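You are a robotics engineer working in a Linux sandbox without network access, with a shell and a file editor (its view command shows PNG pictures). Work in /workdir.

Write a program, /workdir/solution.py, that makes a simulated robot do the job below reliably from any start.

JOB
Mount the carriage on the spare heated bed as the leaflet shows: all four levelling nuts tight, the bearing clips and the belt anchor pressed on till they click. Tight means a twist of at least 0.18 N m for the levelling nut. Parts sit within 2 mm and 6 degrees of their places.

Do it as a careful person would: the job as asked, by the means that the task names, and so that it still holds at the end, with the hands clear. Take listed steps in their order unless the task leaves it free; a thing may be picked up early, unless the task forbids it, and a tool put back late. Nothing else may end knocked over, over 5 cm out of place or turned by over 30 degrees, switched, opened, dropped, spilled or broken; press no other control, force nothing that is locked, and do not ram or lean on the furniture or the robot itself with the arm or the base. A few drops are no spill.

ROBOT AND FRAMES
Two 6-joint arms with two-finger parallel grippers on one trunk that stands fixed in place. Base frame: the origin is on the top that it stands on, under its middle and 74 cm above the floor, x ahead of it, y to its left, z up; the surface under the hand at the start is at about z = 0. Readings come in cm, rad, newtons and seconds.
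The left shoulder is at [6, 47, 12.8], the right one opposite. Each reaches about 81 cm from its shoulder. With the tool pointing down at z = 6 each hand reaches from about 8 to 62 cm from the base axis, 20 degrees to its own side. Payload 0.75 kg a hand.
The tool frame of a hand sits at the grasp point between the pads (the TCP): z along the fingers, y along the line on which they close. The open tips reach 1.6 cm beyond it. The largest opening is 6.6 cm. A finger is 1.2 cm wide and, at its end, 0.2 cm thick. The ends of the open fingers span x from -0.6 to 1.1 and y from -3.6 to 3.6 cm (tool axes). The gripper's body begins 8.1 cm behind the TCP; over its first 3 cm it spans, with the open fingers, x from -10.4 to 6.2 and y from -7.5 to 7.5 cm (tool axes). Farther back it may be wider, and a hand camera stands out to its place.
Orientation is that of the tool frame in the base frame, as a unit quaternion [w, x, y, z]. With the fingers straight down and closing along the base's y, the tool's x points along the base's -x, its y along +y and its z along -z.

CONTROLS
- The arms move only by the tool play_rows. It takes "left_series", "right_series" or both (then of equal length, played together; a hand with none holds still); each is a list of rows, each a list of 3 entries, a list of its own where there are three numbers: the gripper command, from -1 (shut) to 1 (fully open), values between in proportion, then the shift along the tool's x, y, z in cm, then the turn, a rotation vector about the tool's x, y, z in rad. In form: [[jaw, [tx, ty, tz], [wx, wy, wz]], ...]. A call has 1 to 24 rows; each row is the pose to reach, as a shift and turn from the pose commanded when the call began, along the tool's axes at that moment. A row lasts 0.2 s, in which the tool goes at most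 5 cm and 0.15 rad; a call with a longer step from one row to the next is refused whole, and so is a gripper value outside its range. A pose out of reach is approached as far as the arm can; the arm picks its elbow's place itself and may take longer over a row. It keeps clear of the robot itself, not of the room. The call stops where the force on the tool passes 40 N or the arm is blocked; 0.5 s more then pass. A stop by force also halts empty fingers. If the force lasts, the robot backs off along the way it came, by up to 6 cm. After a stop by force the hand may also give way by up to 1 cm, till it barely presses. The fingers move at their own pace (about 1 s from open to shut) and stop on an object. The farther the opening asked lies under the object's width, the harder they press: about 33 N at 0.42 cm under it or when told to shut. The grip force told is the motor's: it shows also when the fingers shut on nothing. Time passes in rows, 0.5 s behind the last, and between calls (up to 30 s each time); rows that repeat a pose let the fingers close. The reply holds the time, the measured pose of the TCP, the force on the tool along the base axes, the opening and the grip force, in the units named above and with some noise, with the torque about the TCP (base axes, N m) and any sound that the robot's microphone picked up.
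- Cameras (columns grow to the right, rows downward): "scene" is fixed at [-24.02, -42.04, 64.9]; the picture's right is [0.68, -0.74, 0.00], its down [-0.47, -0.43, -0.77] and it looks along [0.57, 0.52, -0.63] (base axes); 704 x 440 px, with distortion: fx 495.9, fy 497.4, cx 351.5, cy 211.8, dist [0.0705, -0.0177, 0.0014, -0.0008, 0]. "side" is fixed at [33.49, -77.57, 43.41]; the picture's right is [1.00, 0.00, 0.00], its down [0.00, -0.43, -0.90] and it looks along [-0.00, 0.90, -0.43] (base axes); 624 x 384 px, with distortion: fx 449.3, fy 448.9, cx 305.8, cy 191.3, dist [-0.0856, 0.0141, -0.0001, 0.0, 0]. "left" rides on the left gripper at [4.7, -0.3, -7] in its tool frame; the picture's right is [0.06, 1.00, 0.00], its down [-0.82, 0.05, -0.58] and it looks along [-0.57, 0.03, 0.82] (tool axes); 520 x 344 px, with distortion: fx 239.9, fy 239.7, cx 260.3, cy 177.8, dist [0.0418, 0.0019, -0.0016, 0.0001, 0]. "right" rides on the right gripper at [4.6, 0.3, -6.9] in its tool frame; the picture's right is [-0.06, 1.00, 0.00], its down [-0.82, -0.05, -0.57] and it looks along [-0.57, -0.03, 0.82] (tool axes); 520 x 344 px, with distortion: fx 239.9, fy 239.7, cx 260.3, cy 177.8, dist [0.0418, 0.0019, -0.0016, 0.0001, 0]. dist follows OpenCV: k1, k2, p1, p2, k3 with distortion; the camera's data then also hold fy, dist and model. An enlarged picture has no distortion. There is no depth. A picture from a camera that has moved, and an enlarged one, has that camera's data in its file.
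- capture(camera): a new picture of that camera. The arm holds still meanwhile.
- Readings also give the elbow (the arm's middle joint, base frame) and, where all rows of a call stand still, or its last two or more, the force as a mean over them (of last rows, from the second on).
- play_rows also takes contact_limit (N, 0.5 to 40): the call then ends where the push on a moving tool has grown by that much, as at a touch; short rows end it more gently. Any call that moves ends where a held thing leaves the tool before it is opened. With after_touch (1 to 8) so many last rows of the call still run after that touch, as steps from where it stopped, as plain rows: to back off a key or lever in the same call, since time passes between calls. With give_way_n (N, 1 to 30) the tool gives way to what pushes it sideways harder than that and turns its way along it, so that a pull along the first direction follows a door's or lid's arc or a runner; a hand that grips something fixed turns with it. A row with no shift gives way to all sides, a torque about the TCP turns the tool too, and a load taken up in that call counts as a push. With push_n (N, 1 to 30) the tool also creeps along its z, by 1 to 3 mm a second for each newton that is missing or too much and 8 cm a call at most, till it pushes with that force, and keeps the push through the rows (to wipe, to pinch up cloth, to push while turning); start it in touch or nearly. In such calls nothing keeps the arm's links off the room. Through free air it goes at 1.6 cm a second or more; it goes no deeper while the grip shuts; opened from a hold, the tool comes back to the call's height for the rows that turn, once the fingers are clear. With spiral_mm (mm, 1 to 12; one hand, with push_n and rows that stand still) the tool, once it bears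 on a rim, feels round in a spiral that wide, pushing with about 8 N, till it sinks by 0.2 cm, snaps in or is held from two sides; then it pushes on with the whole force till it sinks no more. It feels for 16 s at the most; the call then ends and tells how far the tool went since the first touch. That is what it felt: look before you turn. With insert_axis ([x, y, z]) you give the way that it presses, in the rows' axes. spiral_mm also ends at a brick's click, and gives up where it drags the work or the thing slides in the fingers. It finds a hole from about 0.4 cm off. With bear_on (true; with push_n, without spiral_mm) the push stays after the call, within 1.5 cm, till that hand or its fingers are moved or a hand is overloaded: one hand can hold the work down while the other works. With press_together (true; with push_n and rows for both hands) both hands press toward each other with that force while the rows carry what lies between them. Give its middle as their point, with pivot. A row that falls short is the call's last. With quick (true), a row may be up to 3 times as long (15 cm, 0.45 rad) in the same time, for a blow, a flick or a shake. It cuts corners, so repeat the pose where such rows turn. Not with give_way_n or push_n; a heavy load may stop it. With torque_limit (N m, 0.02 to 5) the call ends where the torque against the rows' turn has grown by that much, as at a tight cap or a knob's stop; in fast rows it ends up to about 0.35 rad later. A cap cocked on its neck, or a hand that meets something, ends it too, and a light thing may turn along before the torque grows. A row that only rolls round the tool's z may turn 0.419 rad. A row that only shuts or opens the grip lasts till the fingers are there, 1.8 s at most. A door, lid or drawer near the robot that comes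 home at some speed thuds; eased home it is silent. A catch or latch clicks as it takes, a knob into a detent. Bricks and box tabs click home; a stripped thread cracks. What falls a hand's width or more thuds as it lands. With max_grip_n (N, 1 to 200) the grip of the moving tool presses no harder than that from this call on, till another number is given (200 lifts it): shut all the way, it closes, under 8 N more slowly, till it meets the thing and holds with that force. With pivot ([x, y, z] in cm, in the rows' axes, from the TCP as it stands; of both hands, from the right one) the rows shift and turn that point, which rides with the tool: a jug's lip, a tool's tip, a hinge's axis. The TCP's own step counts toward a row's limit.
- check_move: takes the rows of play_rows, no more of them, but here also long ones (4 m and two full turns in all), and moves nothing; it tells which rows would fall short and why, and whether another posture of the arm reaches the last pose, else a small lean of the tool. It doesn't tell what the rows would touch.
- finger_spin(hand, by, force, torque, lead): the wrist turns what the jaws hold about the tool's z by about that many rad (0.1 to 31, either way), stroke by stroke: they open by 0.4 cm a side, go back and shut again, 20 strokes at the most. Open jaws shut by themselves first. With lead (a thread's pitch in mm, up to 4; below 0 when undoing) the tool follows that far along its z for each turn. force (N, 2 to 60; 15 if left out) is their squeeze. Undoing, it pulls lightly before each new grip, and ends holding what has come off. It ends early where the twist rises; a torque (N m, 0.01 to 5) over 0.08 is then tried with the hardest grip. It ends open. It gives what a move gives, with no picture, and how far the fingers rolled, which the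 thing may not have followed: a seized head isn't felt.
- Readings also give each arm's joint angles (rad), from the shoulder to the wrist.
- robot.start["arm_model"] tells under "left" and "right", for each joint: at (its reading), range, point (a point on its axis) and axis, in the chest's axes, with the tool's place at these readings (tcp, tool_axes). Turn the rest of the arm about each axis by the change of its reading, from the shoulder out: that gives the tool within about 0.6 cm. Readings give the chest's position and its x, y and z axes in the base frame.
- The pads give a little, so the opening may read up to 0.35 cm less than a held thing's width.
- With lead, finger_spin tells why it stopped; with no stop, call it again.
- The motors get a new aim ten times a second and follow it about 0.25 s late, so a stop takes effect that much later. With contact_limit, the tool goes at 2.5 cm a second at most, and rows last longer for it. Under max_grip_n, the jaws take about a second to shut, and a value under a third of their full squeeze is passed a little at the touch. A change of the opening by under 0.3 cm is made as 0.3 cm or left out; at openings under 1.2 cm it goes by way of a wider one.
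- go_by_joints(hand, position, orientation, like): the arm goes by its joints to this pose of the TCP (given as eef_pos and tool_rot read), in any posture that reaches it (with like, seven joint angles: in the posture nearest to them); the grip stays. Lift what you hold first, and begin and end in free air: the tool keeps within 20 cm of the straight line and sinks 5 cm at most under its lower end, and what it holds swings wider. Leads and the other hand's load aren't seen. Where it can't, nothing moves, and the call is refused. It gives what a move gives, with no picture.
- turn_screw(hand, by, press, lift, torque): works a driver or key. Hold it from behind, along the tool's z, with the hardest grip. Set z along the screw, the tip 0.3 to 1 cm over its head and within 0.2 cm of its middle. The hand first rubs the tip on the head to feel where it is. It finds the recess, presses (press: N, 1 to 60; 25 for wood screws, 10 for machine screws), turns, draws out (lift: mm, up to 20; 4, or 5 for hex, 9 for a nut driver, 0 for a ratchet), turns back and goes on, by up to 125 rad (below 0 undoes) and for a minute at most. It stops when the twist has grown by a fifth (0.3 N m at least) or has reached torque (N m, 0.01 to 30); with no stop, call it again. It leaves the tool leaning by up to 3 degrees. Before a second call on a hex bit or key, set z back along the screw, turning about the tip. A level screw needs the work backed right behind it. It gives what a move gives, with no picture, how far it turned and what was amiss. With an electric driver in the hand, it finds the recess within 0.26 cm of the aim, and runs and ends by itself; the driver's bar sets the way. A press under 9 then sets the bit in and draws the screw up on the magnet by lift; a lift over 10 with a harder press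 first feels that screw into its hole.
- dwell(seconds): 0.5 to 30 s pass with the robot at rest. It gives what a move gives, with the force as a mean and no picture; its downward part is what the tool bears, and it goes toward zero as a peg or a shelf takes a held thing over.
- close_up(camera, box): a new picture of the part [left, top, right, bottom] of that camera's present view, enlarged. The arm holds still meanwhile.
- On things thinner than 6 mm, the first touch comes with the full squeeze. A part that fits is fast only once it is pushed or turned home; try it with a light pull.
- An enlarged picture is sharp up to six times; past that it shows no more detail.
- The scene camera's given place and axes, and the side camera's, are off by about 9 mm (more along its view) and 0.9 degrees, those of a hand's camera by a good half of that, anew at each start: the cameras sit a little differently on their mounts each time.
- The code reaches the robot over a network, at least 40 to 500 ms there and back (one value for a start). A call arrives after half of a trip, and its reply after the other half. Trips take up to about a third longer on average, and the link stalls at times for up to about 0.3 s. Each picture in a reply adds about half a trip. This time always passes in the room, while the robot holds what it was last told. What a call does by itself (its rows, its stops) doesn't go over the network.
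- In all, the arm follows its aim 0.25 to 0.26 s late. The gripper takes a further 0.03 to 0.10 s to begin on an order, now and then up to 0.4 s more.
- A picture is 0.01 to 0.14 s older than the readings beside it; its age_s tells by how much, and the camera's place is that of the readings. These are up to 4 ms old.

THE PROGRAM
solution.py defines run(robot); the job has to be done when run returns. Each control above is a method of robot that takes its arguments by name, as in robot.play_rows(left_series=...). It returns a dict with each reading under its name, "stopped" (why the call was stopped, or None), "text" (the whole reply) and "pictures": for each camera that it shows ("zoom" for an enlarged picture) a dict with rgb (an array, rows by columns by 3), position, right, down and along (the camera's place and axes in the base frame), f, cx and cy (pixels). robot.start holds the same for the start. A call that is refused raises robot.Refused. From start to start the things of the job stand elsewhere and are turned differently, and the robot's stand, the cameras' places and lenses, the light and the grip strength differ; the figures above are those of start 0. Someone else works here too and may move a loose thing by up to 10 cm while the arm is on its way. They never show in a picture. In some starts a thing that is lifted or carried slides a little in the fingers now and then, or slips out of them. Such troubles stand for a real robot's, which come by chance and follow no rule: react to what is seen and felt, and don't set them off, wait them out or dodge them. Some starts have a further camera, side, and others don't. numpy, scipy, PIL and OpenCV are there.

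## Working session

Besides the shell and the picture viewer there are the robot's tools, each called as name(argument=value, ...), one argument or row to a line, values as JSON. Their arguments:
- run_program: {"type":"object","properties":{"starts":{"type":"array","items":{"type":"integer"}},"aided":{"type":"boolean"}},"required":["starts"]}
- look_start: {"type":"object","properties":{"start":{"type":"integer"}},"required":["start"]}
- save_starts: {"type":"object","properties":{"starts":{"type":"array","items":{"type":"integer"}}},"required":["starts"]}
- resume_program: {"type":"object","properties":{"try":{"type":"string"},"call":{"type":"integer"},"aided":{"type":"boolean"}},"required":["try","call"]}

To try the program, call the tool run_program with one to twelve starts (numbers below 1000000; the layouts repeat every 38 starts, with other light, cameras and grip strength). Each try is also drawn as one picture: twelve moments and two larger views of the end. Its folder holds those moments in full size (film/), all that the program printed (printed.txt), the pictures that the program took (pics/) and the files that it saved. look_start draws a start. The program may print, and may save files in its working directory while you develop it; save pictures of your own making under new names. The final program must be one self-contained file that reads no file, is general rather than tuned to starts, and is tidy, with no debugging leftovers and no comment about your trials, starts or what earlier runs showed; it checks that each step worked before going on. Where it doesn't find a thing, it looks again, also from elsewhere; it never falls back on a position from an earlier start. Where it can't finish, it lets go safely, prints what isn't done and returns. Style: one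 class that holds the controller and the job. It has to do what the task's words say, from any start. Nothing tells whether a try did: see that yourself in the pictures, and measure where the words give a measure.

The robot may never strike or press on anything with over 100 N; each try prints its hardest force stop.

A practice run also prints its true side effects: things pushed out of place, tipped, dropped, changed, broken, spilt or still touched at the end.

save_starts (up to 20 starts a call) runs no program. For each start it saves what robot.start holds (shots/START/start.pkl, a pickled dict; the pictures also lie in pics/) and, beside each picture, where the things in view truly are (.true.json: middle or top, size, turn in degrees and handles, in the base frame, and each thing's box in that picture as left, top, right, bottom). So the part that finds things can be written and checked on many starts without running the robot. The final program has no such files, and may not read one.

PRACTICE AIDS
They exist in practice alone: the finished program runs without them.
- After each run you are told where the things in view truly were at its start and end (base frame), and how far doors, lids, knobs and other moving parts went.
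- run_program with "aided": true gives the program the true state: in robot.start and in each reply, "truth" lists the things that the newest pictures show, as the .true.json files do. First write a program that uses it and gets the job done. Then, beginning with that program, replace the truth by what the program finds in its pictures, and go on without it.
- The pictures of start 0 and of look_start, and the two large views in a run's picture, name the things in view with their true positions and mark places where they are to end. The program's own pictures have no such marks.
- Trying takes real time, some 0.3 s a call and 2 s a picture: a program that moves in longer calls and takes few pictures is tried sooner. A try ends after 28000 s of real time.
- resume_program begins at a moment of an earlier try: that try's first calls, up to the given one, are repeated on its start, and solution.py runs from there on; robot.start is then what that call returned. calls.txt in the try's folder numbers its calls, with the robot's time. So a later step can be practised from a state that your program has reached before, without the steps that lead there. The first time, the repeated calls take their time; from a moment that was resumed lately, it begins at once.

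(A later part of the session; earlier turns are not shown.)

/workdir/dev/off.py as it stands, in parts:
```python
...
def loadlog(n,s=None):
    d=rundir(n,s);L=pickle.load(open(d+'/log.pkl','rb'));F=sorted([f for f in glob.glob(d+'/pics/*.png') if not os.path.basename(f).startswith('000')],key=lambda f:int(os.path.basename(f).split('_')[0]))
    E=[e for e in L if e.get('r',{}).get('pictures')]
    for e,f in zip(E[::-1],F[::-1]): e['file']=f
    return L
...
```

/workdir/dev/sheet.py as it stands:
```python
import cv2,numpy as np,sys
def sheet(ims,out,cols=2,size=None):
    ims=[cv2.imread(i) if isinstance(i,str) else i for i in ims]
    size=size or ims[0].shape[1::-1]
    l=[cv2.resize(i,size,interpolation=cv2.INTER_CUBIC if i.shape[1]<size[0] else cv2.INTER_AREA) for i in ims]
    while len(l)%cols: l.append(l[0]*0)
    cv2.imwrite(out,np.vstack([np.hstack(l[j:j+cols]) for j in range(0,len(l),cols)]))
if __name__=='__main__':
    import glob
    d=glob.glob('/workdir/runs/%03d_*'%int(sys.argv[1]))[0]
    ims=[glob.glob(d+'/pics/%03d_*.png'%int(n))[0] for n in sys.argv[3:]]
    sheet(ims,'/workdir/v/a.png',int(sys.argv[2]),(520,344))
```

```bash
cd /workdir && cat src/g_place.py src/e_find.py
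```

```text
    def engage(self, hand, seat):
        """Brings the held part into its seat, and presses it on if it snaps. Gives the seat's pose, or None."""
        held = self.arms[hand].held
        kind, clicks = KINDS[held.kind], self.clicks
        place = self.best_turn(hand, held.kind, held.offset, self.bed @ seat)
        if place is None:
            return None
        seat, level = inv(self.bed) @ place, kind.entry
        if held.rest is CARRIAGE:
            self.carry_level(hand, self.tool(hand) @ held.offset, place @ shift(z=level + 2))
        else:
            self.travel(hand, place @ shift(z=level + 2.2) @ inv(held.offset))
        work = self.gauge(hand, self.bed, (1,))
        if not self.hover(hand, work @ seat @ shift(z=level) @ inv(held.offset), 0.8):
            return None
        # The odds of where the seat truly is, as seen from where the pictures put it. Each miss lowers them there.
        offsets = np.array(list(product(np.arange(-0.4, 0.41, 0.02), repeat=2)))
        bias = CLIP_BIAS * (held.kind == "clip") * inv(held.offset)[:2, 0]
        odds = (1 + (length(offsets + bias) / 0.12) ** 2) ** -1.5
        for _ in range(14):
            work = self.gauge(hand, work)
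            place = work @ seat @ shift(*offsets[odds.argmax()])
            self.trim(hand, held.offset, place @ shift(z=level), 0.04, 0.1 if held.rest.round else 0.005)
            height = self.feel_down(hand, held.offset, place[2, 3] + kind.inside - 0.12) + kind.inside - 0.12
            self.say('stop %.2f' % height, offsets[odds.argmax()], self.tool(hand)[:3, :3].T @ ((self.tool(hand) @ held.offset)[:3, 3] - (work @ seat)[:3, 3]))
            if height < kind.inside and (not kind.snaps or self.snap_on(hand, clicks)):
                return work @ seat
            landed = (inv(work @ seat) @ self.tool(hand) @ held.offset)[:2, 3]
            play = kind.play[::-1] if height > kind.entry + 0.1 else kind.play
            odds *= 1 - 0.8 * np.exp(-length((offsets - landed) / play) ** 2)
            level = np.clip(height, kind.entry - 0.15, kind.entry + 0.3)
            self.sink(hand, min(height - level, 0) - 0.55)
            self.relax(hand)
        self.line(hand, shift(z=3) @ self.tool(hand), speed=6)
        return None

    def snap_on(self, hand, clicks):
        """Presses the held part harder and harder. Tells whether more than so many clicks have been heard by then."""
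        for force in (10, 16, 22, 27, 31, 34):
            if self.clicks == clicks:
                self.press(hand, force)
                self.say('press', force, (self.tool(hand) @ self.arms[hand].held.offset)[:3, 3], self.state[hand + '_wrist_force'], self.clicks - clicks)
        self.relax(hand)
        return self.clicks > clicks

    def level_tips(self, hand, low, high):
        """Brings the open fingertips between two heights."""
        for _ in range(6):
            height = apply(self.tool(hand), TIP)[2]
            if low < height < high:
                return
            if height > high:
                self.feel_down(hand, shift(*TIP), high - 0.15, 0.15)
            else:
                self.sink(hand, height - min(high, low + 0.4))
            self.relax(hand)

    def grip_nut(self, hand, nut, place):
        """Takes a new hold of a nut on its stud, with the wrist wound back. Gives the nut's pose, or None."""
        for _ in range(6):
            self.set_jaws(hand, NUT_OPENING)
            plate = self.bed[2, 3] + PLATE_HEIGHT + (0.3 if self.joints(hand)[2] > STEADY_ELBOW else 0.7)
            self.level_tips(hand, plate, plate + 4)
            if abs(self.joints(hand)[5] - SIDE[hand] * ROLL) > 0.05:
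                self.roll(hand, -ROLL)
            view = self.look(hand, place[:3, 3], 2)
            seen = self.sight(view, nut, place)
            if seen is None:
                nearby = Record(kind="nut", rest=nut.rest, pose=place)
                place = nearby.pose if self.refit(view, nearby) else place
                continue
            place = shift(*seen[:3, 3])
            goal = shift(*seen[:2, 3], seen[2, 3] + 0.4) @ turn(Z, heading(self.tool(hand))) @ turn(X, np.pi)
            self.trim(hand, shift(0.28, 0, TIP[2]), goal, 0.1, 0.1)
            self.level_tips(hand, seen[2, 3] + 0.25, seen[2, 3] + 0.6)
            self.set_jaws(hand, 0)
            self.say('  grip', (inv(self.tool(hand)) @ place)[:3, 3], self.width(hand))
            if 3 < self.width(hand) < 3.5 and 0.17 < apply(self.tool(hand), TIP)[2] - seen[2, 3] < 0.68:
                return place
        return None

    def tighten(self, hand, place):
        """Turns a gripped nut on in small steps, up to TWIST. Gives the greatest twist that it has taken.

        A twist doesn't count if the fingertips have come so low that they may have caught on the carriage.
        """
        twists = []
        for angle in np.arange(0.12, 1.3, 0.12):
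            self.roll(hand, angle - ROLL, 0.07)
            torque = self.send(hand, [self.arms[hand].command] * 4)[hand + "_wrist_torque"][2]
            lag = abs(self.joints(hand)[5] - self.arms[hand].command[5])
            twists.append((torque + WRIST_STIFFNESS * lag) / 2 - WRIST_FRICTION)
            if twists[-1] > TWIST or twists[-1] < max(twists) - 0.2 or self.width(hand) < 3.1:
                break
        self.say('tighten', np.array(twists), torque, lag, self.width(hand), apply(self.tool(hand), TIP)[2] - place[2, 3])
        return max(twists) if apply(self.tool(hand), TIP)[2] > place[2, 3] + 0.1 else 0

    def screw_down(self, nut):
        """Screws a nut tight with the hand that is less stretched there. Tells whether it is on its stud."""
        place = self.bed @ nut.pose @ shift(z=0.4)
        tools = [place @ grip.tool for grip in self.grips("nut", nut.rest, True) if grip.style[0] == 0]
        options = [(hand, self.solve(hand, tool), tool) for hand, tool in product(SIDE, tools)]
        hand, _, tool = max((option for option in options if option[1] is not None),
                            key=lambda option: option[1][2] + SIDE[option[0]] * option[1][5] / 10)
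        for _ in range(3):
            self.arms[hand].opening = NUT_OPENING
            self.travel(hand, shift(z=2.5) @ tool)
            if self.hover(hand, tool, 1.2) and self.wind(hand, nut, place):
                return True
            if self.misfit(hand, nut) is None:
                return False
        raise RuntimeError("a nut stays loose on its stud")

    def wind(self, hand, nut, place):
        """Turns a nut down its stud, stroke by stroke, and lets it go. Tells whether it is tight."""
        seated, twist, lowest = False, 0, None
        for stroke in range(24):
            place = self.grip_nut(hand, nut, place)
            if place is None:
                break
            if lowest is not None and place[2, 3] > lowest[2, 3] + 0.3:
                place = self.reseat_bed(hand, place, lowest @ turn(Z, 2.4 * stroke) @ shift(0.1))
                continue
            lowest = place
            if seated:
                twist = self.tighten(hand, place)
                seated = twist > 0.1
                if twist > TWIST:
                    break
            else:
                # A light push keeps the turning hand from lifting the bed out of its nest.
                self.press(hand, 1.5)
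                reply = self.roll(hand, ROLL, torque_limit=0.12)
                seated = "torque" in (reply["stopped"] or "")
                self.say('stroke', seated, (inv(self.tool(hand)) @ place)[:3, 3], self.joints(hand)[5].round(2), self.width(hand), reply[hand + '_wrist_torque'])
                self.relax(hand)
        self.let_go(hand)
        return twist > TWIST

    def reseat_bed(self, hand, place, home):
        """Guides a bed that rides on the rim of its nest back in, by a gripped nut. Gives the nut's new pose."""
        offset = inv(self.tool(hand)) @ place
        self.say('RIDING', place[:3, 3] - home[:3, 3])
        self.sink(hand, -0.15)
        self.trim(hand, offset, shift(*home[:2, 3], (self.tool(hand) @ offset)[2, 3]), 0.05, 0.1)
        self.feel_down(hand, offset, home[2, 3] - 0.1)
        self.relax(hand)
        return shift(*(self.tool(hand) @ offset)[:3, 3])

    def sight(self, view, part, place):
        """Where a picture shows a part that should be on the work at about a place, or None."""
        others = [solid for other in self.mounted for solid in moved(inv(part.pose) @ other.pose, other.rest.solids)]
        body = shape(part.rest.solids, others + moved(inv(part.pose), SOLIDS["bed"]))
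        # A bearing that has caught on a stop of its cradle shows that by its slant.
        turns = (0.15, 0.001, 0.01) if part.kind == "bearing" else (0.03, 0.03, 0.03)
        fit = max((track_part(view, part.kind, body, place, (0.3, 0.3, 0.15, *turns), reaches)
                   for reaches in ((4, 3, 2), (14, 8, 4, 2))), key=lambda fit: fit.count)
        self.say('sight', part.kind, '%.2f/%d' % (fit.score, fit.count), untwist(inv(self.bed @ part.pose) @ fit.pose) * [1, 1, 1, 57, 57, 57])
        found = fit.score > 0.7 * KINDS[part.kind].score and length(fit.pose[:3, 3] - place[:3, 3]) < 0.7
        return fit.pose if found else None

    def misfit(self, hand, part):
        """The shift and turn of a part from its seat, seen against the work round it; None if it isn't there."""
        seat = self.bed @ part.pose
        for zoom in (1, 1, 1) if part.rest is CARRIAGE else (1.5, 2.5, 1):
            view = self.look(hand, seat[:3, 3], zoom)
            around = Record(**{**vars(view), "free": view.free & ~silhouette(view, seat, part.rest.hulls, 8)})
            work = track_shape(around, self.work_shape(part.kind), self.bed, (0.3, 0.3, 0.15, 0.01, 0.01, 0.01),
                               (10, 6, 3, 2))
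            place = (work.pose if work.score > 0.5 else self.bed) @ part.pose
            seen = self.sight(view, part, place)
            if seen is not None:
                error = untwist(inv(place) @ seen)
                self.say('misfit', part.kind, '%.2f/%d' % (work.score, work.count), error * [1, 1, 1, 57, 57, 57])
                return error
            self.line(hand, shift(z=1) @ self.tool(hand) @ turn(Z, 0.3))
        return None

    def make_fast(self, hand, part):
        """Tells whether a part that has been let go sits as it should: a nut tight, and any other in its place."""
        if part.kind == "nut":
            return self.screw_down(part)
        if KINDS[part.kind].snaps:
            return True
        error = self.misfit(hand, part)
        return (error is not None and (np.abs(error[:3]) < KINDS[part.kind].leeway).all()
                and tilt(twist(error)) < 3.3 * DEG)

    def fit_part(self, hand, seat):
        """Puts the held part in its seat. Tells whether it sits there; if not, it goes back on the table."""
        held = self.arms[hand].held
        place = self.engage(hand, seat)
        if place is not None:
            if held.kind in ("spacer", "carriage"):
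                self.line(hand, place @ shift(z=0.5) @ inv(held.offset), speed=4)
            if held.kind in ("carriage", "nut"):
                self.feel_down(hand, held.offset, place[2, 3] - 0.3)
            self.relax(hand)
            self.let_go(hand)
            part = Record(kind=held.kind, rest=held.rest, pose=seat)
            if self.make_fast(hand, part):
                self.say('== fitted', held.kind)
                self.mounted.append(part)
                return True
            self.say('AMISS', held.kind)
            part.pose, held.grip.tool, held.grip.skew = place, inv(held.offset), np.eye(4)
            if held.kind == "nut" or not self.grasp(hand, part, held.grip):
                self.look_for(hand, part)
                return False
            self.arms[hand].held.origin = held.origin
        self.say('SET ASIDE', held.kind)
        self.put_down(hand, {})
        return False

    # ---- the job

    def mount_part(self, kind, seat):
        for _ in range(6):
            try:
                if self.fit_part(self.fetch(kind, seat), seat):
                    return
            except InterruptedError as slip:
                self.say('SLIP', slip)
                hand = next(hand for hand, arm in self.arms.items() if arm.held)
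                part = Record(kind=kind, pose=self.tool(hand) @ self.arms[hand].held.offset)
                self.let_go(hand)
                self.look_for(hand, part)
        raise RuntimeError(f"a {kind} could not be fitted")

    def prepare(self):
        """Calibrates both arms and finds the parts."""
        for hand in SIDE:
            self.resync(hand)
        self.park("right")
        self.find_bed()
        views = []
        for hand in SIDE:
            self.calibrate(hand)
            self.adjust()
            views += self.survey(hand)
            if hand == "left":
                self.find_carriage()
        self.take_stock(views)
        self.say(self.bed[:3, 3], [(p.kind[:2], *p.pose[:2, 3].round(1).tolist()) for p in self.parts])

    def clear_hands(self):
        """Sets down what the hands still hold, and takes them out of the way."""
        for hand, arm in sorted(self.arms.items(), key=lambda item: self.tool(item[0])[2, 3]):
            try:
                if arm.held:
                    self.line(hand, shift(z=3) @ self.tool(hand), speed=6)
                    self.put_down(hand, {})
                elif self.width(hand) > arm.opening + 0.5:
                    self.let_go(hand)
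                self.park(hand)
            except (InterruptedError, self.robot.Refused) as trouble:
                arm.held = None
                print(f"The {hand} hand could not be cleared: {trouble}")

    def work(self):
        """Does the whole job, or as much of it as can be done, and ends with the hands clear."""
        try:
            self.prepare()
            for kind, seats in STEPS.items():
                for seat in seats:
                    self.mount_part(kind, seat)
        except (RuntimeError, ValueError, self.robot.Refused) as trouble:
            self.say(traceback.format_exc())
            missing = [kind for kind, seats in STEPS.items() for _ in seats][len(self.mounted):]
            print(f"Not done: {trouble}. Still to be mounted: {', '.join(missing)}.")
        self.clear_hands()

    # ---- finding the parts

    def known_work(self, view):
        """The pixels in which a picture shows the carriage or what is mounted."""
        placed = [(self.bed @ part.pose, part) for part in self.mounted]
        placed += [(part.pose, part) for part in self.parts if part.rest is CARRIAGE]
        hulls = [apply(frame, hull) for frame, part in placed for hull in part.rest.hulls]
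        return silhouette(view, np.eye(4), [hull for hull in hulls if apply(inv(view.pose), hull)[:, 2].min() > 1], 3)

    def notice(self, view):
        """Brings the list of loose parts up to date with a picture."""
        work = self.known_work(view)
        for kind in RESTS:
            for border in patches(view, kind):
                loose = work[border[:, 1], border[:, 0]].mean() < 0.5 and stands_alone(view, border)
                found = guesses(view, border, kind, 0) if loose else []
                if found and found[0].share > 0.5 and self.on_table(found[0].pose[:3, 3]):
                    part = next(guess for guess in found if guess.rest is RESTS[kind][0])
                    part.range = length(part.pose[:3, 3] - view.pose[:3, 3])
                    same = [old for old in self.loose(kind) if length(old.pose[:2, 3] - part.pose[:2, 3]) < 1.5]
                    if not same and part.range < 48:
                        self.parts.append(part)
                    elif same and part.range < same[0].range:
                        vars(same[0]).update(vars(part))

    def loose(self, kind):
        return [part for part in self.parts if part.kind == kind]

    def forget(self, part):
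        self.parts = [other for other in self.parts if other is not part]

    def on_table(self, place):
        return (beside(apply(inv(self.bed), place), (12.5, 10)) > 0 and length(place[:2] - self.bed[:2, 3]) < 58
                and place[0] < np.interp(place[1], GRID, self.far_edge) + 1)

    def survey(self, hand):
        """Looks over a hand's half of the table, each time from other places."""
        if hand == "right":
            y = self.bed[1, 3] - 27
            stops = [(x, y, 0) for x in (4, 15, 26, 37, 48)]
        else:
            y = self.bed[1, 3] + 12
            stops = [(x, y, 0) for x in (50, 39, 28)] + [(25, y, 2.4), (14, y - 8, 2.4)]
        ahead, aside, turned = [(0, 0, 0), (5, 8, 0.4), (8, -8, -0.4), (-3, 0, 1.6)][self.surveys % 4]
        views = [self.look_at(hand, (x + ahead, y + aside), 23, spin + turned) for x, y, spin in stops]
        return [view for view in views if view]

    def take_stock(self, views):
        """Maps the table and lists the loose parts anew."""
        self.parts = self.loose("carriage")
        for view in views:
            view.unknown = view.free & ~self.known_work(view)
        if not self.surveys:
            self.far_edge, self.bare = far_edge(views, self.bed[0, 3] + 13), bare_table(views)
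        self.surveys += 1
        for view in views:
            self.notice(view)

    def find_carriage(self, *near):
        """Looks near some places, then over the left of the table and the bed, until the carriage is seen."""
        self.parts = [part for part in self.parts if part.kind != "carriage"]
        places = [*near, (27, 42), (20, 44), (36, 42), (26, 32), (40, 30), (48, 44), self.bed[:2, 3]]
        for spin, place in product((0, 1.2), places):
            view = self.look_at("left", place, 26, spin)
            for height in (1.6, 3.8, 0.5) if view else ():
                part = Record(kind="carriage", rest=CARRIAGE, pose=rough_carriage(view, height))
                if self.refit(view, part):
                    self.parts.append(part)
                    return
        raise RuntimeError("the carriage was not found")

    def look_for(self, hand, part):
        """Looks round the place of a part that is no longer there, from several sides if need be."""
        self.forget(part)
        if part.kind == "carriage":
            self.find_carriage(part.pose[:2, 3])
            return
        known = len(self.loose(part.kind))
        for spin in heading(self.tool(hand) @ DOWN) + np.array([0, 1.6, -1.6, 3.1]):
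            view = self.look_at(hand, part.pose[:2, 3], 21, spin, 5)
            if view:
                self.notice(view)
            if len(self.loose(part.kind)) > known:
                return
```

```bash
cd /workdir && cat src/d_control.py
```

```text
# ------------------------------------------------------------------- controller and the job

# How far an arm may be from its drawing: joint zeros, camera seat, and the height and lean of its foot.
ARM_SPREAD = np.r_[0.02, 0.01, 0.01, 0.05, 0.05, 0.08, [1.0] * 3, [0.008] * 3, 0.1, 0.1, 0.1, 0.003, 0.003]
TRAVEL_HEIGHT = 10
JAW_GAP = 1.3
LEANS = (0, 10, -10, 20, -20, 30, -30, 38, -38, 45, -45)
# A part that has tipped over is taken at this lean, and set down leaning the other way.
RIGHTING_LEAN = 38
# In a tight place the jaws may be turned and tipped by so many degrees from a part's faces; it then follows them.
SKEWS = list(product((0, 15, -15), (0, 12, -12)))
ANY_TURN, HALF_TURN = np.arange(0, 360, 15) * DEG, (0, np.pi)
# For each part: the grip that fits it (its spins and leans, the fingertips' height on the part, and where along
# the pads it sits), the turns that leave it the same, the share of its outline that a good fit explains, the
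# heights over its seat at which it begins to go in and at which it is surely in, its play there in x and y, and
# whether it snaps on or else how far off its seat a picture may show it.
KINDS = {
    "spacer": Record(spins=(), leans=LEANS[:5], height=0.6, pad=0.3, turns=ANY_TURN, score=0.5,
                     entry=3.6, inside=3.1, play=(0.1, 0.1), snaps=False, leeway=(0.4, 0.4, 0.4)),
    "carriage": Record(spins=(0, 180), leans=(0,), height=0.12, pad=0.35, turns=HALF_TURN, score=0.6,
                       entry=1.8, inside=1.47, play=(0.1, 0.1), snaps=False, leeway=(0.4, 0.4, 0.3)),
    "nut": Record(spins=(), leans=LEANS[:5], height=0.3, pad=0.3, turns=ANY_TURN, score=0.5,
                  entry=1.4, inside=1.07, play=(0.1, 0.1), snaps=False),
    "bearing": Record(spins=(0, 180), leans=LEANS[:3], height=0.65, pad=0.38, turns=HALF_TURN, score=0.55,
                      entry=0.4, inside=0.18, play=(0.3, 0.06), snaps=False, leeway=(0.25, 0.16, 0.2)),
    "clip": Record(spins=(90, 270), leans=(0,), height=0.8, pad=0.3, turns=HALF_TURN, score=0.6,
                   entry=0.6, inside=0.3, play=(0.2, 0.05), snaps=True),
    "anchor": Record(spins=(0, 90, 180, 270), leans=(0,), height=0.9, pad=0.3, turns=HALF_TURN, score=0.6,
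                     entry=0.9, inside=0.3, play=(0.07, 0.07), snaps=True),
}
PLATE_HEIGHT = 2.2
# The steps of the leaflet: each kind of part with its seats in the bed's frame.
STEPS = {"spacer": [shift(x, y) for x, y in STUDS], "carriage": [shift(z=PLATE_HEIGHT)],
         "nut": [shift(x, y, PLATE_HEIGHT) for x, y in STUDS],
         "bearing": [shift(x, y, PLATE_HEIGHT) for x, y in CRADLES],
         "clip": [shift(x, y, PLATE_HEIGHT) for x, y in CRADLES], "anchor": [shift(z=PLATE_HEIGHT)]}
JOINT_STIFFNESS, WRIST_STIFFNESS, WRIST_FRICTION = 295, 13.3, 0.055
# With the elbow bent less than this, the arm wanders up and down by itself.
STEADY_ELBOW = 0.8
# Its rounded edges make a held clip look so much farther from the camera's side of the hand than it is.
CLIP_BIAS = 0.06
# The share of its width that a rubber spacer keeps between the fingers.
SPACER_SQUASH = 0.875
NUT_OPENING, ROLL, TWIST = 5.0, 2.7, 0.31


class Assembler:
    """Drives the two arms and does the job."""

    def __init__(self, robot):
        self.robot = robot
        self.state = robot.start
        self.pictures = robot.start["pictures"]
        self.arms = {hand: Record(errors=np.zeros(len(ARM_SPREAD)), command=None, opening=FULL_OPENING,
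                                  held=None, fingers=None, sightings=[], wood=WOOD, swatches=[]) for hand in SIDE}
        self.bed = None
        self.far_edge = np.full(len(GRID), 50.0)
        self.parts = []
        self.mounted = []
        self.bare = None
        self.clicks = 0
        self.surveys = 0
        self.failures = []

    # ---- readings and calibrated kinematics

    def call(self, control, **arguments):
        reply = getattr(self.robot, control)(**arguments)
        if "left_joint angles" in reply:
            self.state = reply
        self.clicks += any(sound in str(reply.get("heard")) for sound in ("snap", "click"))
        return reply

    def joints(self, hand):
        """The joint readings, refined with the finer reading of the tool's place."""
        joints = np.array(self.state[hand + "_joint angles"])[[0, 1, 3, 4, 5, 6]]
        places = forward(hand, joints + 1e-5 * np.eye(7, 6))[:, :3, 3]
        return joints + 1e-5 * (self.state[hand + "_eef_pos"] - places[6]) @ np.linalg.pinv(places[:6] - places[6])

    def width(self, hand):
        return self.state[hand + "_gripper_width"]

    @staticmethod
    def foot(hand, errors):
        return shift(6, 47 * SIDE[hand]) @ twist(np.r_[errors[12:], 0]) @ shift(-6, -47 * SIDE[hand])

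    def tool(self, hand, joints=None, errors=None):
        """The true pose of the tool at some joint readings."""
        joints = self.joints(hand) if joints is None else joints
        errors = self.arms[hand].errors if errors is None else errors
        return self.foot(hand, errors) @ forward(hand, joints + errors[:6])

    def mount(self, hand, errors=None):
        errors = self.arms[hand].errors if errors is None else errors
        return CAMERA_MOUNT[hand] @ twist(errors[6:12])

    def solve(self, hand, tool, roll=None):
        """The joint readings at which the tool truly has a pose, or None if it is out of reach.

        Coming from a given roll, the wrist stays at the end of its range rather than jump to the other end.
        """
        errors = self.arms[hand].errors
        joints = inverse(hand, inv(self.foot(hand, errors)) @ tool)
        if joints is None:
            return None
        joints = joints - errors[:6]
        if roll is not None:
            joints[5] = np.clip(np.unwrap([roll, joints[5]])[1], *0.999 * JOINT_RANGE[:, 5])
        inside = (joints > JOINT_RANGE[0]).all() and (joints < JOINT_RANGE[1]).all()
        return joints if inside and arm_is_clear(hand, joints) else None

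    # ---- motion

    def slack(self, hand, joints):
        held = self.arms[hand].held
        return joint_slack(hand, joints, 0.22 if held and held.kind == "carriage" else 0)

    def resync(self, hand):
        """Makes the arm's command known again after a call that has changed it by itself."""
        arm, joints = self.arms[hand], self.joints(hand)
        arm.command = joints - np.mean(self.slack(hand, joints), 0)
        target = forward(hand, arm.command)
        try:
            self.call("go_by_joints", hand=hand, position=target[:3, 3].tolist(),
                      orientation=np.roll(Rotation.from_matrix(target[:3, :3]).as_quat(), 1).tolist(),
                      like=self.state[hand + "_joint angles"])
        except self.robot.Refused:
            arm.command = joints

    def send(self, hand, commands):
        """Plays joint commands as rows. Returns the last reply; a stop ends the series."""
        arm = self.arms[hand]
        while True:
            dense = []
            for before, after in zip([arm.command] + commands, commands):
                for count in range(int(np.abs(after - before).max() / 0.15) + 1, 200):
                    between = np.linspace(before, after, count + 1)
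                    steps = untwist(inv(forward(hand, between[:-1])) @ forward(hand, between[1:]))
                    if length(steps[:, :3]).max() < 4.5 and length(steps[:, 3:]).max() < 0.14:
                        break
                dense += list(between[1:])
            batch = np.array_split(np.array(dense), (len(dense) + 19) // 20)[0]
            reply = self.play(hand, untwist(inv(forward(hand, arm.command)) @ forward(hand, batch)), batch[-1])
            commands = dense[len(batch):]
            if reply["stopped"] or not commands:
                return reply

    def play(self, hand, steps, command, **limits):
        """Plays shifts and turns that end at a joint command."""
        arm = self.arms[hand]
        jaw = float(np.clip(2 * arm.opening / FULL_OPENING - 1, -1, 1))
        rows = [[jaw, step[:3], step[3:]] for step in steps.tolist()]
        reply = self.call("play_rows", **{hand + "_series": rows}, **limits)
        arm.command = command
        if reply["stopped"] or "out of reach" in reply["text"]:
            self.resync(hand)
        if "force" in (reply["stopped"] or ""):
            self.note_bump(hand)
        if arm.held and self.width(hand) < arm.held.width - 0.5:
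            raise InterruptedError(f"the {arm.held.kind} has slipped out of the {hand} hand")
        return reply

    def note_bump(self, hand):
        """Takes what a hand has met in the air, far ahead, for a leaflet, and keeps clear of it from now on."""
        x, y, z = apply(self.tool(hand), hand_points(self.width(hand))).T
        if z.min() > 2.5 and x[z.argmin()] > 52:
            near = np.abs(GRID - y[z.argmin()]) < 10
            self.far_edge[near] = np.minimum(self.far_edge[near], (x - 0.48 * z).max() - 1)

    def roll(self, hand, angle, pace=0.41, **limits):
        """Rolls the tool about its own axis to an angle, clockwise from the middle of its range."""
        command = self.arms[hand].command
        way = angle + SIDE[hand] * command[5]
        shares = np.r_[np.linspace(0, 1, int(abs(way) / pace) + 2)[1:], 1]
        steps = np.outer(shares, (0, 0, 0, 0, 0, way))
        return self.play(hand, steps, np.r_[command[:5], -SIDE[hand] * angle], **limits)

    def follow(self, hand, path):
        """Drives the joints through a path of readings, leading each by its friction."""
        arm, here = self.arms[hand], self.joints(hand)
        moving = np.abs(np.array(path) - here).max(0) > 4e-4
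        lag, commands, previous = here - arm.command, [], here
        for joints in path:
            rising, falling = self.slack(hand, joints)
            if np.abs(joints - here).max() < 0.1:
                rising, falling = np.minimum(rising, lag), np.maximum(falling, lag)
            step = (joints - previous) * moving
            lag = np.where(step > 0, rising, np.where(step < 0, falling, lag))
            commands += [] if commands else [here - lag]
            commands.append(joints - lag)
            previous = joints
        self.send(hand, commands)

    @staticmethod
    def eased(rows):
        """Shares of a way that takes about so many rows, beginning and ending gently."""
        time = np.linspace(0, 1, int(1.3 * rows) + 3)[1:]
        return time - 0.7 * np.sin(2 * np.pi * time) / (2 * np.pi)

    def line(self, hand, target, speed=12):
        """Moves the tool straight to a true pose, as far as the arm reaches."""
        start = self.tool(hand)
        step = untwist(inv(start) @ target)
        rows = max(length(step[:3]) / (0.2 * speed), length(step[3:]) / 0.1)
        path = [self.joints(hand)]
        for share in self.eased(rows):
            joints = self.solve(hand, start @ twist(share * step), path[-1][5])
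            path += [] if joints is None else [joints]
        if len(path) > 1:
            self.follow(hand, path[1:])

    def swing(self, hand, goal):
        """Moves by the joints to a set of readings."""
        here = self.joints(hand)
        rows = np.abs((goal - here) / (0.07, 0.07, 0.09, 0.11, 0.11, 0.11)).max()
        self.follow(hand, [here + share * (goal - here) for share in self.eased(rows)])

    def relax(self, hand):
        """Puts each joint's command in the middle of its friction, where the joint doesn't creep."""
        joints = self.joints(hand)
        goal = joints - np.mean(self.slack(hand, joints), 0)
        self.send(hand, list(np.linspace(self.arms[hand].command, goal, 4)[1:]))

    def radius(self, hand):
        return length(self.tool(hand)[:2, 3] - shoulder(hand)[:2])

    def sink(self, hand, depth):
        """Lowers or lifts the tool a little by the shoulder alone, which gives the cleanest path."""
        arm, joints = self.arms[hand], self.joints(hand)
        goal = arm.command.copy()
        goal[1] = joints[1] + depth / self.radius(hand) - self.slack(hand, joints)[int(depth < 0)][1]
        self.send(hand, list(np.linspace(arm.command, goal, 5)[1:]))

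    def hover(self, hand, tool, height):
        """Goes to where the shoulder alone can lower the tool by a height into a pose. Tells whether it got there."""
        joints = self.solve(hand, tool)
        if joints is not None:
            self.line(hand, self.tool(hand, joints - SHOULDER * height / self.radius(hand)), speed=6)
            self.relax(hand)
        return length(self.tool(hand)[:2, 3] - tool[:2, 3]) < 2

    def trim(self, hand, offset, goal, tolerance, twist_tolerance):
        """Steers the wrist until a frame on the tool, lowered by the shoulder, would land on a goal."""
        def miss(joints):
            for _ in range(2):
                joints = joints + SHOULDER * ((self.tool(hand, joints) @ offset)[2, 3] - goal[2, 3]) / radius
            landed = self.tool(hand, joints) @ offset
            return np.r_[goal[:2, 3] - landed[:2, 3], heading(goal @ inv(landed))]

        radius = self.radius(hand)
        for attempt in range(10):
            joints = self.joints(hand)
            error = miss(joints)
            self.say('  trim', error * [1, 1, 57])
            close = max(length(error[:2]) / tolerance, abs(error[2]) / twist_tolerance) < 1 + attempt / 10
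            if close or length(error[:2]) > 4:
                break
            step = -np.linalg.solve(jacobian(miss, joints)[:, 3:], error)
            command = self.arms[hand].command + np.r_[0, 0, 0, step] * (1 if length(error[:2]) > 0.15 else 0.7)
            command[3:] = np.clip(command, *JOINT_RANGE)[3:]
            # The robot ignores very small changes, so the shoulder makes a detour within its friction.
            self.send(hand, [command - 0.005 * SHOULDER, command] * 2)

    def feel_down(self, hand, offset, height, step=0.25):
        """Lowers a frame on the tool to a height, or until it meets something. Tells how far above it stays."""
        def above():
            return (self.tool(hand) @ offset)[2, 3] - height

        self.sink(hand, max(above() - 2 * step, 0.1))
        pressed, softness = 0, max(1, (self.radius(hand) / 46) ** 2)
        while above() > 0.05 and pressed < softness * (0.3 if above() < 3 * step else 0.6):
            before, way = above(), min(step, above() + 0.05)
            command = self.arms[hand].command + SHOULDER * way / self.radius(hand)
            self.send(hand, [command] * 2)
            pressed = max(0, pressed + way - before + above())
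            self.say('  feel %.2f %.2f' % (above(), pressed), (self.tool(hand) @ offset)[:2, 3], self.state[hand + '_wrist_force'])
        return above()

    def press(self, hand, force):
        """Pushes straight down with about a force (N), to which the shoulder and the elbow each give their share."""
        arm, joints = self.arms[hand], self.joints(hand)
        rising, falling = self.slack(hand, joints)
        goal = joints - (rising + (falling - rising) * (1 - SHOULDER) / 2)
        goal += joint_torques(hand, joints, [(5, (0, 0, -force), TIP)]) / JOINT_STIFFNESS
        goal = np.where((0, 1, 1, 0, 0, 0), goal, arm.command)
        self.send(hand, list(np.linspace(arm.command, goal, 4)[1:]) + [goal])

    def clearance(self, tool, opening, blocks=()):
        """Least room between the hand and the table, the trunk, the leaflets and some blocks."""
        points = hand_points(opening)
        margin = np.clip(-0.12 * points[:, 2], 0, 1)
        points = apply(tool, points)
        x, y, z = points.T
        trunk_radius = np.interp(z, (4, 7, 11, 13, 40), (5.1, 4.3, 3.5, 2.3, 7))
        trunk = np.hypot(x + 0.35 * np.maximum(z - 11, 0), y) - trunk_radius
        gaps = [z + 0.3, trunk, np.maximum((np.interp(y, GRID, self.far_edge) - x) * 0.9 + z * 0.43, z - 30)]
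        for frame, half, radius, top in blocks:
            local = apply(inv(frame), points)
            gaps.append(np.maximum(beside(local, half) - radius, local[:, 2] - top))
        return (np.min(gaps, 0) - margin).min()

    def travel(self, hand, target):
        """Goes to a pose by way of a height at which the hand passes over everything."""
        arm, goal = self.arms[hand], self.raised(hand, target, 0)
        for other in SIDE.keys() - {hand}:
            if self.tool(other)[1, 3] * SIDE[other] < 42 and target[1, 3] * SIDE[hand] < 46:
                self.park(other)
        ends = [self.tool(hand), target]
        for height in range(TRAVEL_HEIGHT, 34, 4):
            ways = [self.raised(hand, end, height) for end in ends]
            tools = self.tool(hand, np.linspace(*ways, 15))
            if min(min(self.clearance(tool, arm.opening), tool[2, 3] - 8.5) for tool in tools[1:-1]) > 0.5:
                break
        if ends[0][2, 3] < height - 0.5:
            self.line(hand, self.tool(hand, ways[0]), speed=18)
        self.swing(hand, ways[1])
        if length(ways[1] - goal) > 1e-3:
            self.line(hand, self.tool(hand, goal), speed=18)

    def raised(self, hand, tool, height):
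        """Joint readings for a pose lifted to a height, moved toward or from the shoulder as far as need be."""
        inward = unit(shoulder(hand)[:2] - tool[:2, 3])
        for distance in sorted(np.arange(-12, 30, 0.5), key=abs):
            joints = self.solve(hand, shift(*distance * inward, max(0, height - tool[2, 3])) @ tool)
            if joints is not None:
                return joints
        return self.joints(hand)

    def park(self, hand):
        self.travel(hand, shift(34, 47 * SIDE[hand], 20) @ DOWN)

    # ---- pictures

    def look(self, hand, at=None, zoom=1):
        """A picture from a hand, with the camera's calibrated pose; enlarged round a point if one is given."""
        camera = self.tool(hand) @ self.mount(hand)
        if zoom == 1:
            picture = self.call("capture", camera=hand)["pictures"][hand]
        else:
            whole = make_view(self.pictures[hand])
            whole.pose, size = camera, np.array(whole.free.shape[::-1])
            corner = np.clip(project(whole, np.eye(4), at) - size / zoom / 2, 0, size - size / zoom)
            area = np.r_[corner, corner + size / zoom].astype(int).tolist()
            picture = self.call("close_up", camera=hand, box=area)["pictures"]["zoom"]
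        view = make_view(picture, self.arms[hand].wood)
        view.pose, view.tool, view.joints = camera, self.tool(hand), self.joints(hand)
        hulls = [(hull + (0, self.width(hand) / 2, 0)) * (1, side, 1) for hull in FINGER_HULLS for side in (-1, 1)]
        view.free = 1 - silhouette(view, view.tool, hulls, 3)
        return view

    def viewpoint(self, hand, point, distance, spin=0.0, lean=0.0, way=0.0):
        """A clear tool pose that points at a place from a distance, leaning as little as it must, or None."""
        swing = np.arctan2(*(point - shoulder(hand))[1::-1])
        for out, extra in product(sorted(np.arange(-25, 56, 5) * DEG, key=abs), (0, 0.5, -0.5, 1.2, -1.2)):
            tool = (shift(*point) @ turn(Z, swing) @ turn(Y, -out) @ turn(Z, way) @ turn(Y, -lean)
                    @ turn(Z, spin - swing + extra - way) @ DOWN @ shift(z=-distance))
            if self.solve(hand, tool) is not None and self.clearance(tool, FULL_OPENING) > 1:
                return tool
        return None

    def look_at(self, hand, place, distance, spin=0.0, short=0):
        """Goes and takes a picture of a place, pointing so far short of it. Gives None if the hand can't get there."""
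        tool = self.viewpoint(hand, apply(shift(*place[:2]) @ turn(Z, spin), (-short, 0, 0)), distance, spin)
        if tool is None:
            return None
        self.travel(hand, tool)
        return self.look(hand)

    # ---- calibration

    def see_fingers(self, hand):
        """Measures where the camera sits on the hand from the outline of the open fingers."""
        view = self.look(hand)
        view.free[:] = 1
        fit = track(view, lambda frame: finger_marks(self.width(hand), (inv(frame) @ view.pose)[:3, 3]),
                    view.tool, [1] * 3 + [0.008] * 3, (28, 20, 12, 6, 3, 2))
        if fit.score > 0.7:
            arm = self.arms[hand]
            arm.fingers = Record(seen=inv(view.pose) @ fit.pose, weights=self.whitening(fit.information, 0.005))
            arm.errors[6:12] = untwist(inv(arm.fingers.seen @ CAMERA_MOUNT[hand]))

    @staticmethod
    def whitening(information, floor, noise=0):
        """Weights that turn the error of a fitted pose into numbers of about one."""
        spread = inv(information / 2 + 1e-6 * np.eye(6)) + np.diag([floor] * 3 + [floor / 30] * 3) ** 2 + noise
        return np.linalg.cholesky(inv(spread)).T

    def see_bed(self, hand):
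        """Adds to a hand's calibration what it sees from where it is: the bed's pose and the table's colour."""
        def apart(joints):
            return untwist(inv(self.tool(hand, joints) @ self.mount(hand) @ seen) @ fit.pose)

        arm, view = self.arms[hand], self.look(hand)
        fit = fit_bed(view, self.bed)
        if fit:
            seen = inv(view.pose) @ fit.pose
            wobble = 7e-4 * jacobian(apart, view.joints)
            weights = self.whitening(fit.information, 0.01, wobble @ wobble.T)
            arm.sightings.append((view.joints, seen, weights))
            arm.swatches += list(table_chroma(view, fit.pose))
            arm.wood = np.median(arm.swatches, 0) if len(arm.swatches) > 2000 else WOOD

    def adjust(self):
        """Fits both arms' errors and the bed's place to all that the cameras have measured."""
        def unpack(scaled):
            bed = shift(*scaled[:2] * 3) @ self.bed @ turn(Z, scaled[2] * 0.1)
            return bed, dict(zip(SIDE, scaled[3:].reshape(2, -1) * ARM_SPREAD))

        def misses(scaled):
            bed, errors = unpack(scaled)
            out = [scaled]
            for hand, arm in self.arms.items():
                mount = self.mount(hand, errors[hand])
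                if arm.fingers:
                    out.append(arm.fingers.weights @ untwist(inv(mount @ arm.fingers.seen)))
                if arm.sightings:
                    joints, seen, weights = map(np.array, zip(*arm.sightings))
                    apart = untwist(inv(self.tool(hand, joints, errors[hand]) @ mount @ seen) @ bed)
                    out.append(np.einsum("nij,nj->ni", weights, apart).ravel())
            return np.concatenate(out)

        start = np.concatenate([np.zeros(3)] + [arm.errors / ARM_SPREAD for arm in self.arms.values()])
        start = least_squares(misses, start, max_nfev=6).x
        self.bed, errors = unpack(least_squares(misses, start, loss="soft_l1", f_scale=2, max_nfev=30).x)
        for hand, arm in self.arms.items():
            arm.errors = errors[hand]

    def find_bed(self):
        """Finds the bed with the left hand: where the first pictures show red, or else here and there on the table."""
        places = [guess[:2, 3] for picture in self.pictures.values() for guess in red_places(make_view(picture))[:1]]
        places = [place for place in places if length(place - shoulder("left")[:2]) < 65]
        for place, spin in product(places + list(product((32, 22, 42), (10, 25, -5))), (0, -0.8)):
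            for _ in range(2):
                view = self.look_at("left", place, 23, spin, 7)
                reds = red_places(view) if view else []
                fits = [fit for fit in (fit_bed(view, guess) for guess in reds) if fit and tilt(fit.pose) < 0.2]
                if fits:
                    bed = max(fits, key=lambda fit: fit.count).pose
                    self.bed = shift(*bed[:2, 3], BED_HEIGHT) @ turn(Z, heading(bed) % np.pi)
                    self.far_edge[:] = self.bed[0, 3] + 18
                    return
                if not reds:
                    break
                place = reds[0][:2, 3]
        raise RuntimeError("the bed was not found")

    def calibrate(self, hand):
        arm = self.arms[hand]
        for k, spin in enumerate([0, 0.9, 1.7, 2.5, -2.5, -1.7, -0.9, 0.2, 1.3, 2.1, -2.1, -1.3, -0.4, 0.5]):
            if len(arm.sightings) >= 8 and arm.fingers:
                return
            distance, spin = (13, 19)[k % 2], spin + np.arctan2(*(self.bed[:3, 3] - shoulder(hand))[1::-1])
            tool = self.viewpoint(hand, self.bed[:3, 3], distance, spin)
            aim = self.bed[:3, 3] + (0 if tool is None else 4 * tool[:3, 0] * (1, 1, 0))
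            tool = self.viewpoint(hand, aim, distance, spin, 0.2, 2.4 * k)
            if tool is None:
                continue
            self.travel(hand, tool)
            if not arm.fingers:
                self.see_fingers(hand)
            self.see_bed(hand)
            if len(arm.sightings) == 2:
                self.adjust()
        if len(arm.sightings) < 5:
            raise RuntimeError(f"the {hand} arm could not be calibrated on the bed")
```

```bash
cd /workdir && cat dev/g.py; cd dev; python g.py 049 221 1866 1882 left | cut -c1-220; grep -l "'pop'" ../runs/*/dev.txt
```

```text
from off import *
n,s,a,b=map(int,sys.argv[1:5]);L=loadlog(n,s)
for e in L:
    if 'r' in e and a<=e['n']<=b:
        r=e['r'];k=e.get('k',e.get('args',{}))
        hand=sys.argv[5]
        print(e['n'],e.get('c',e.get('name')),r.get('clock'),r.get(hand+'_eef_pos'),r.get(hand+'_wrist_force'),r.get(hand+'_gripper_width'),r.get(hand+'_gripper_force'),np.array(r.get(hand+'_joint angles',[0])),r.get('stopped'),r.get('heard'))
1866 play_rows 3403.7 [38.21, 13.29, 6.59] [3.1, -2.9, 0.4] 2.76 30.6 [ 0.81  0.43  0.    1.52 -0.01  1.16 -2.4 ] None None
1867 play_rows 3405.3 [38.3, 13.26, 6.58] [1.8, -1.0, -0.3] 2.76 30.0 [ 0.81  0.43  0.    1.52 -0.01  1.15 -2.38] None None
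1868 play_rows 3407.0 [38.27, 13.31, 6.35] [-1.1, 1.7, 0.4] 2.76 30.4 [ 0.81  0.43  0.    1.52 -0.01  1.15 -2.38] None None
1869 play_rows 3408.5 [38.26, 13.29, 6.16] [-0.9, 0.4, 1.7] 2.76 29.7 [ 0.81  0.44  0.    1.52 -0.01  1.14 -2.38] None None
1870 play_rows 3409.9 [38.2, 13.32, 5.75] [-0.5, 0.7, 1.0] 2.76 29.9 [ 0.81  0.44  0.    1.52 -0.01  1.14 -2.38] None None
1871 play_rows 3411.1 [38.19, 13.32, 5.51] [-1.3, 1.4, 2.1] 2.76 30.3 [ 0.81  0.45  0.    1.52 -0.01  1.14 -2.38] None None
1872 play_rows 3412.9 [38.19, 13.33, 5.47] [6.4, -7.6, 11.3] 2.76 30.5 [ 0.81  0.45  0.    1.52 -0.01  1.14 -2.39] None None
1873 play_rows 3414.6 [38.21, 13.32, 5.46] [5.9, -6.6, 13.7] 2.76 30.0 [ 0.81  0.45  0.    1.52 -0.01  1.14 -2.39] None None
1874 play_rows 3416.2 [38.21, 13.33, 5.43] [8.6, -10.3, 21.3] 2.76 29.9 [ 0.81  0.45  0.    1.53 -0.01  1.13 -2.4 ] None None
1875 play_rows 3417.9 [38.2, 13.32, 5.41] [12.1, -13.9, 20.3] 2.76 29.8 [ 0.81  0.45  0.    1.53 -0.01  1.13 -2.39] None snap
1876 play_rows 3419.4 [38.21, 13.32, 5.51] [3.7, -4.0, 1.3] 2.76 30.1 [ 0.81  0.45  0.    1.53 -0.01  1.13 -2.39] None pop
1877 play_rows 3420.9 [38.21, 13.31, 5.51] [2.4, -3.7, 1.5] 2.76 29.9 [ 0.81  0.45  0.    1.53 -0.01  1.13 -2.39] None None
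1878 play_rows 3422.4 [38.23, 13.3, 5.48] [3.3, -4.5, 1.0] 3.75 0.0 [ 0.81  0.45  0.    1.53 -0.01  1.12 -2.39] None None
1879 play_rows 3424.5 [38.17, 13.44, 9.32] [-0.2, 0.1, -3.6] 3.75 0.1 [ 0.81  0.39  0.    1.48 -0.01  1.22 -2.39] None None
1880 play_rows 3426.1 [38.16, 13.42, 10.09] [0.1, 0.1, -3.5] 3.75 0.1 [ 0.81  0.39  0.    1.46 -0.01  1.25 -2.39] None None
1881 play_rows 3429.7 [40.74, 24.91, 14.23] [5.7, -3.8, 0.1] 3.75 0.1 [ 0.57  0.19  0.    1.62 -0.01  1.31 -1.69] None None
1882 play_rows 3433.4 [38.78, 38.56, 18.1] [6.7, -2.6, 1.3] 3.75 0.0 [ 0.26 -0.06  0.    1.8  -0.01  1.4  -0.77] None None
../runs/049_start221/dev.txt
```

```bash
cd /workdir/dev && cat > sn.py <<'EOF'
from off import *
import glob,re,collections
heard=collections.Counter()
for d in sorted(glob.glob('../runs/04[7-9]_start*')):
    n,s=map(int,re.findall(r'(\d+)_start(\d+)',d)[0])
    L=[e for e in loadlog(n,s) if 'r' in e]
    out=[]
    for i,e in enumerate(L):
        h=e['r'].get('heard')
        if h: heard[str(h)]+=1
        if h and 'snap' in str(h):
            hand='left' if e['r']['left_gripper_force']>10 else 'right'
            z=[L[j]['r'][hand+'_eef_pos'][2] for j in range(i-2,i+3)]
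            f=e['r'][hand+'_wrist_force']
            out.append('%+.2f %+.2f %+.2f(%2.0f,%2.0f)'%(z[2]-z[1],z[3]-z[2],z[4]-z[3],np.hypot(*f[:2]),f[2]))
    print(n,s,' | '.join(out))
print(heard)
EOF
python sn.py
```

```text
Counter()
```

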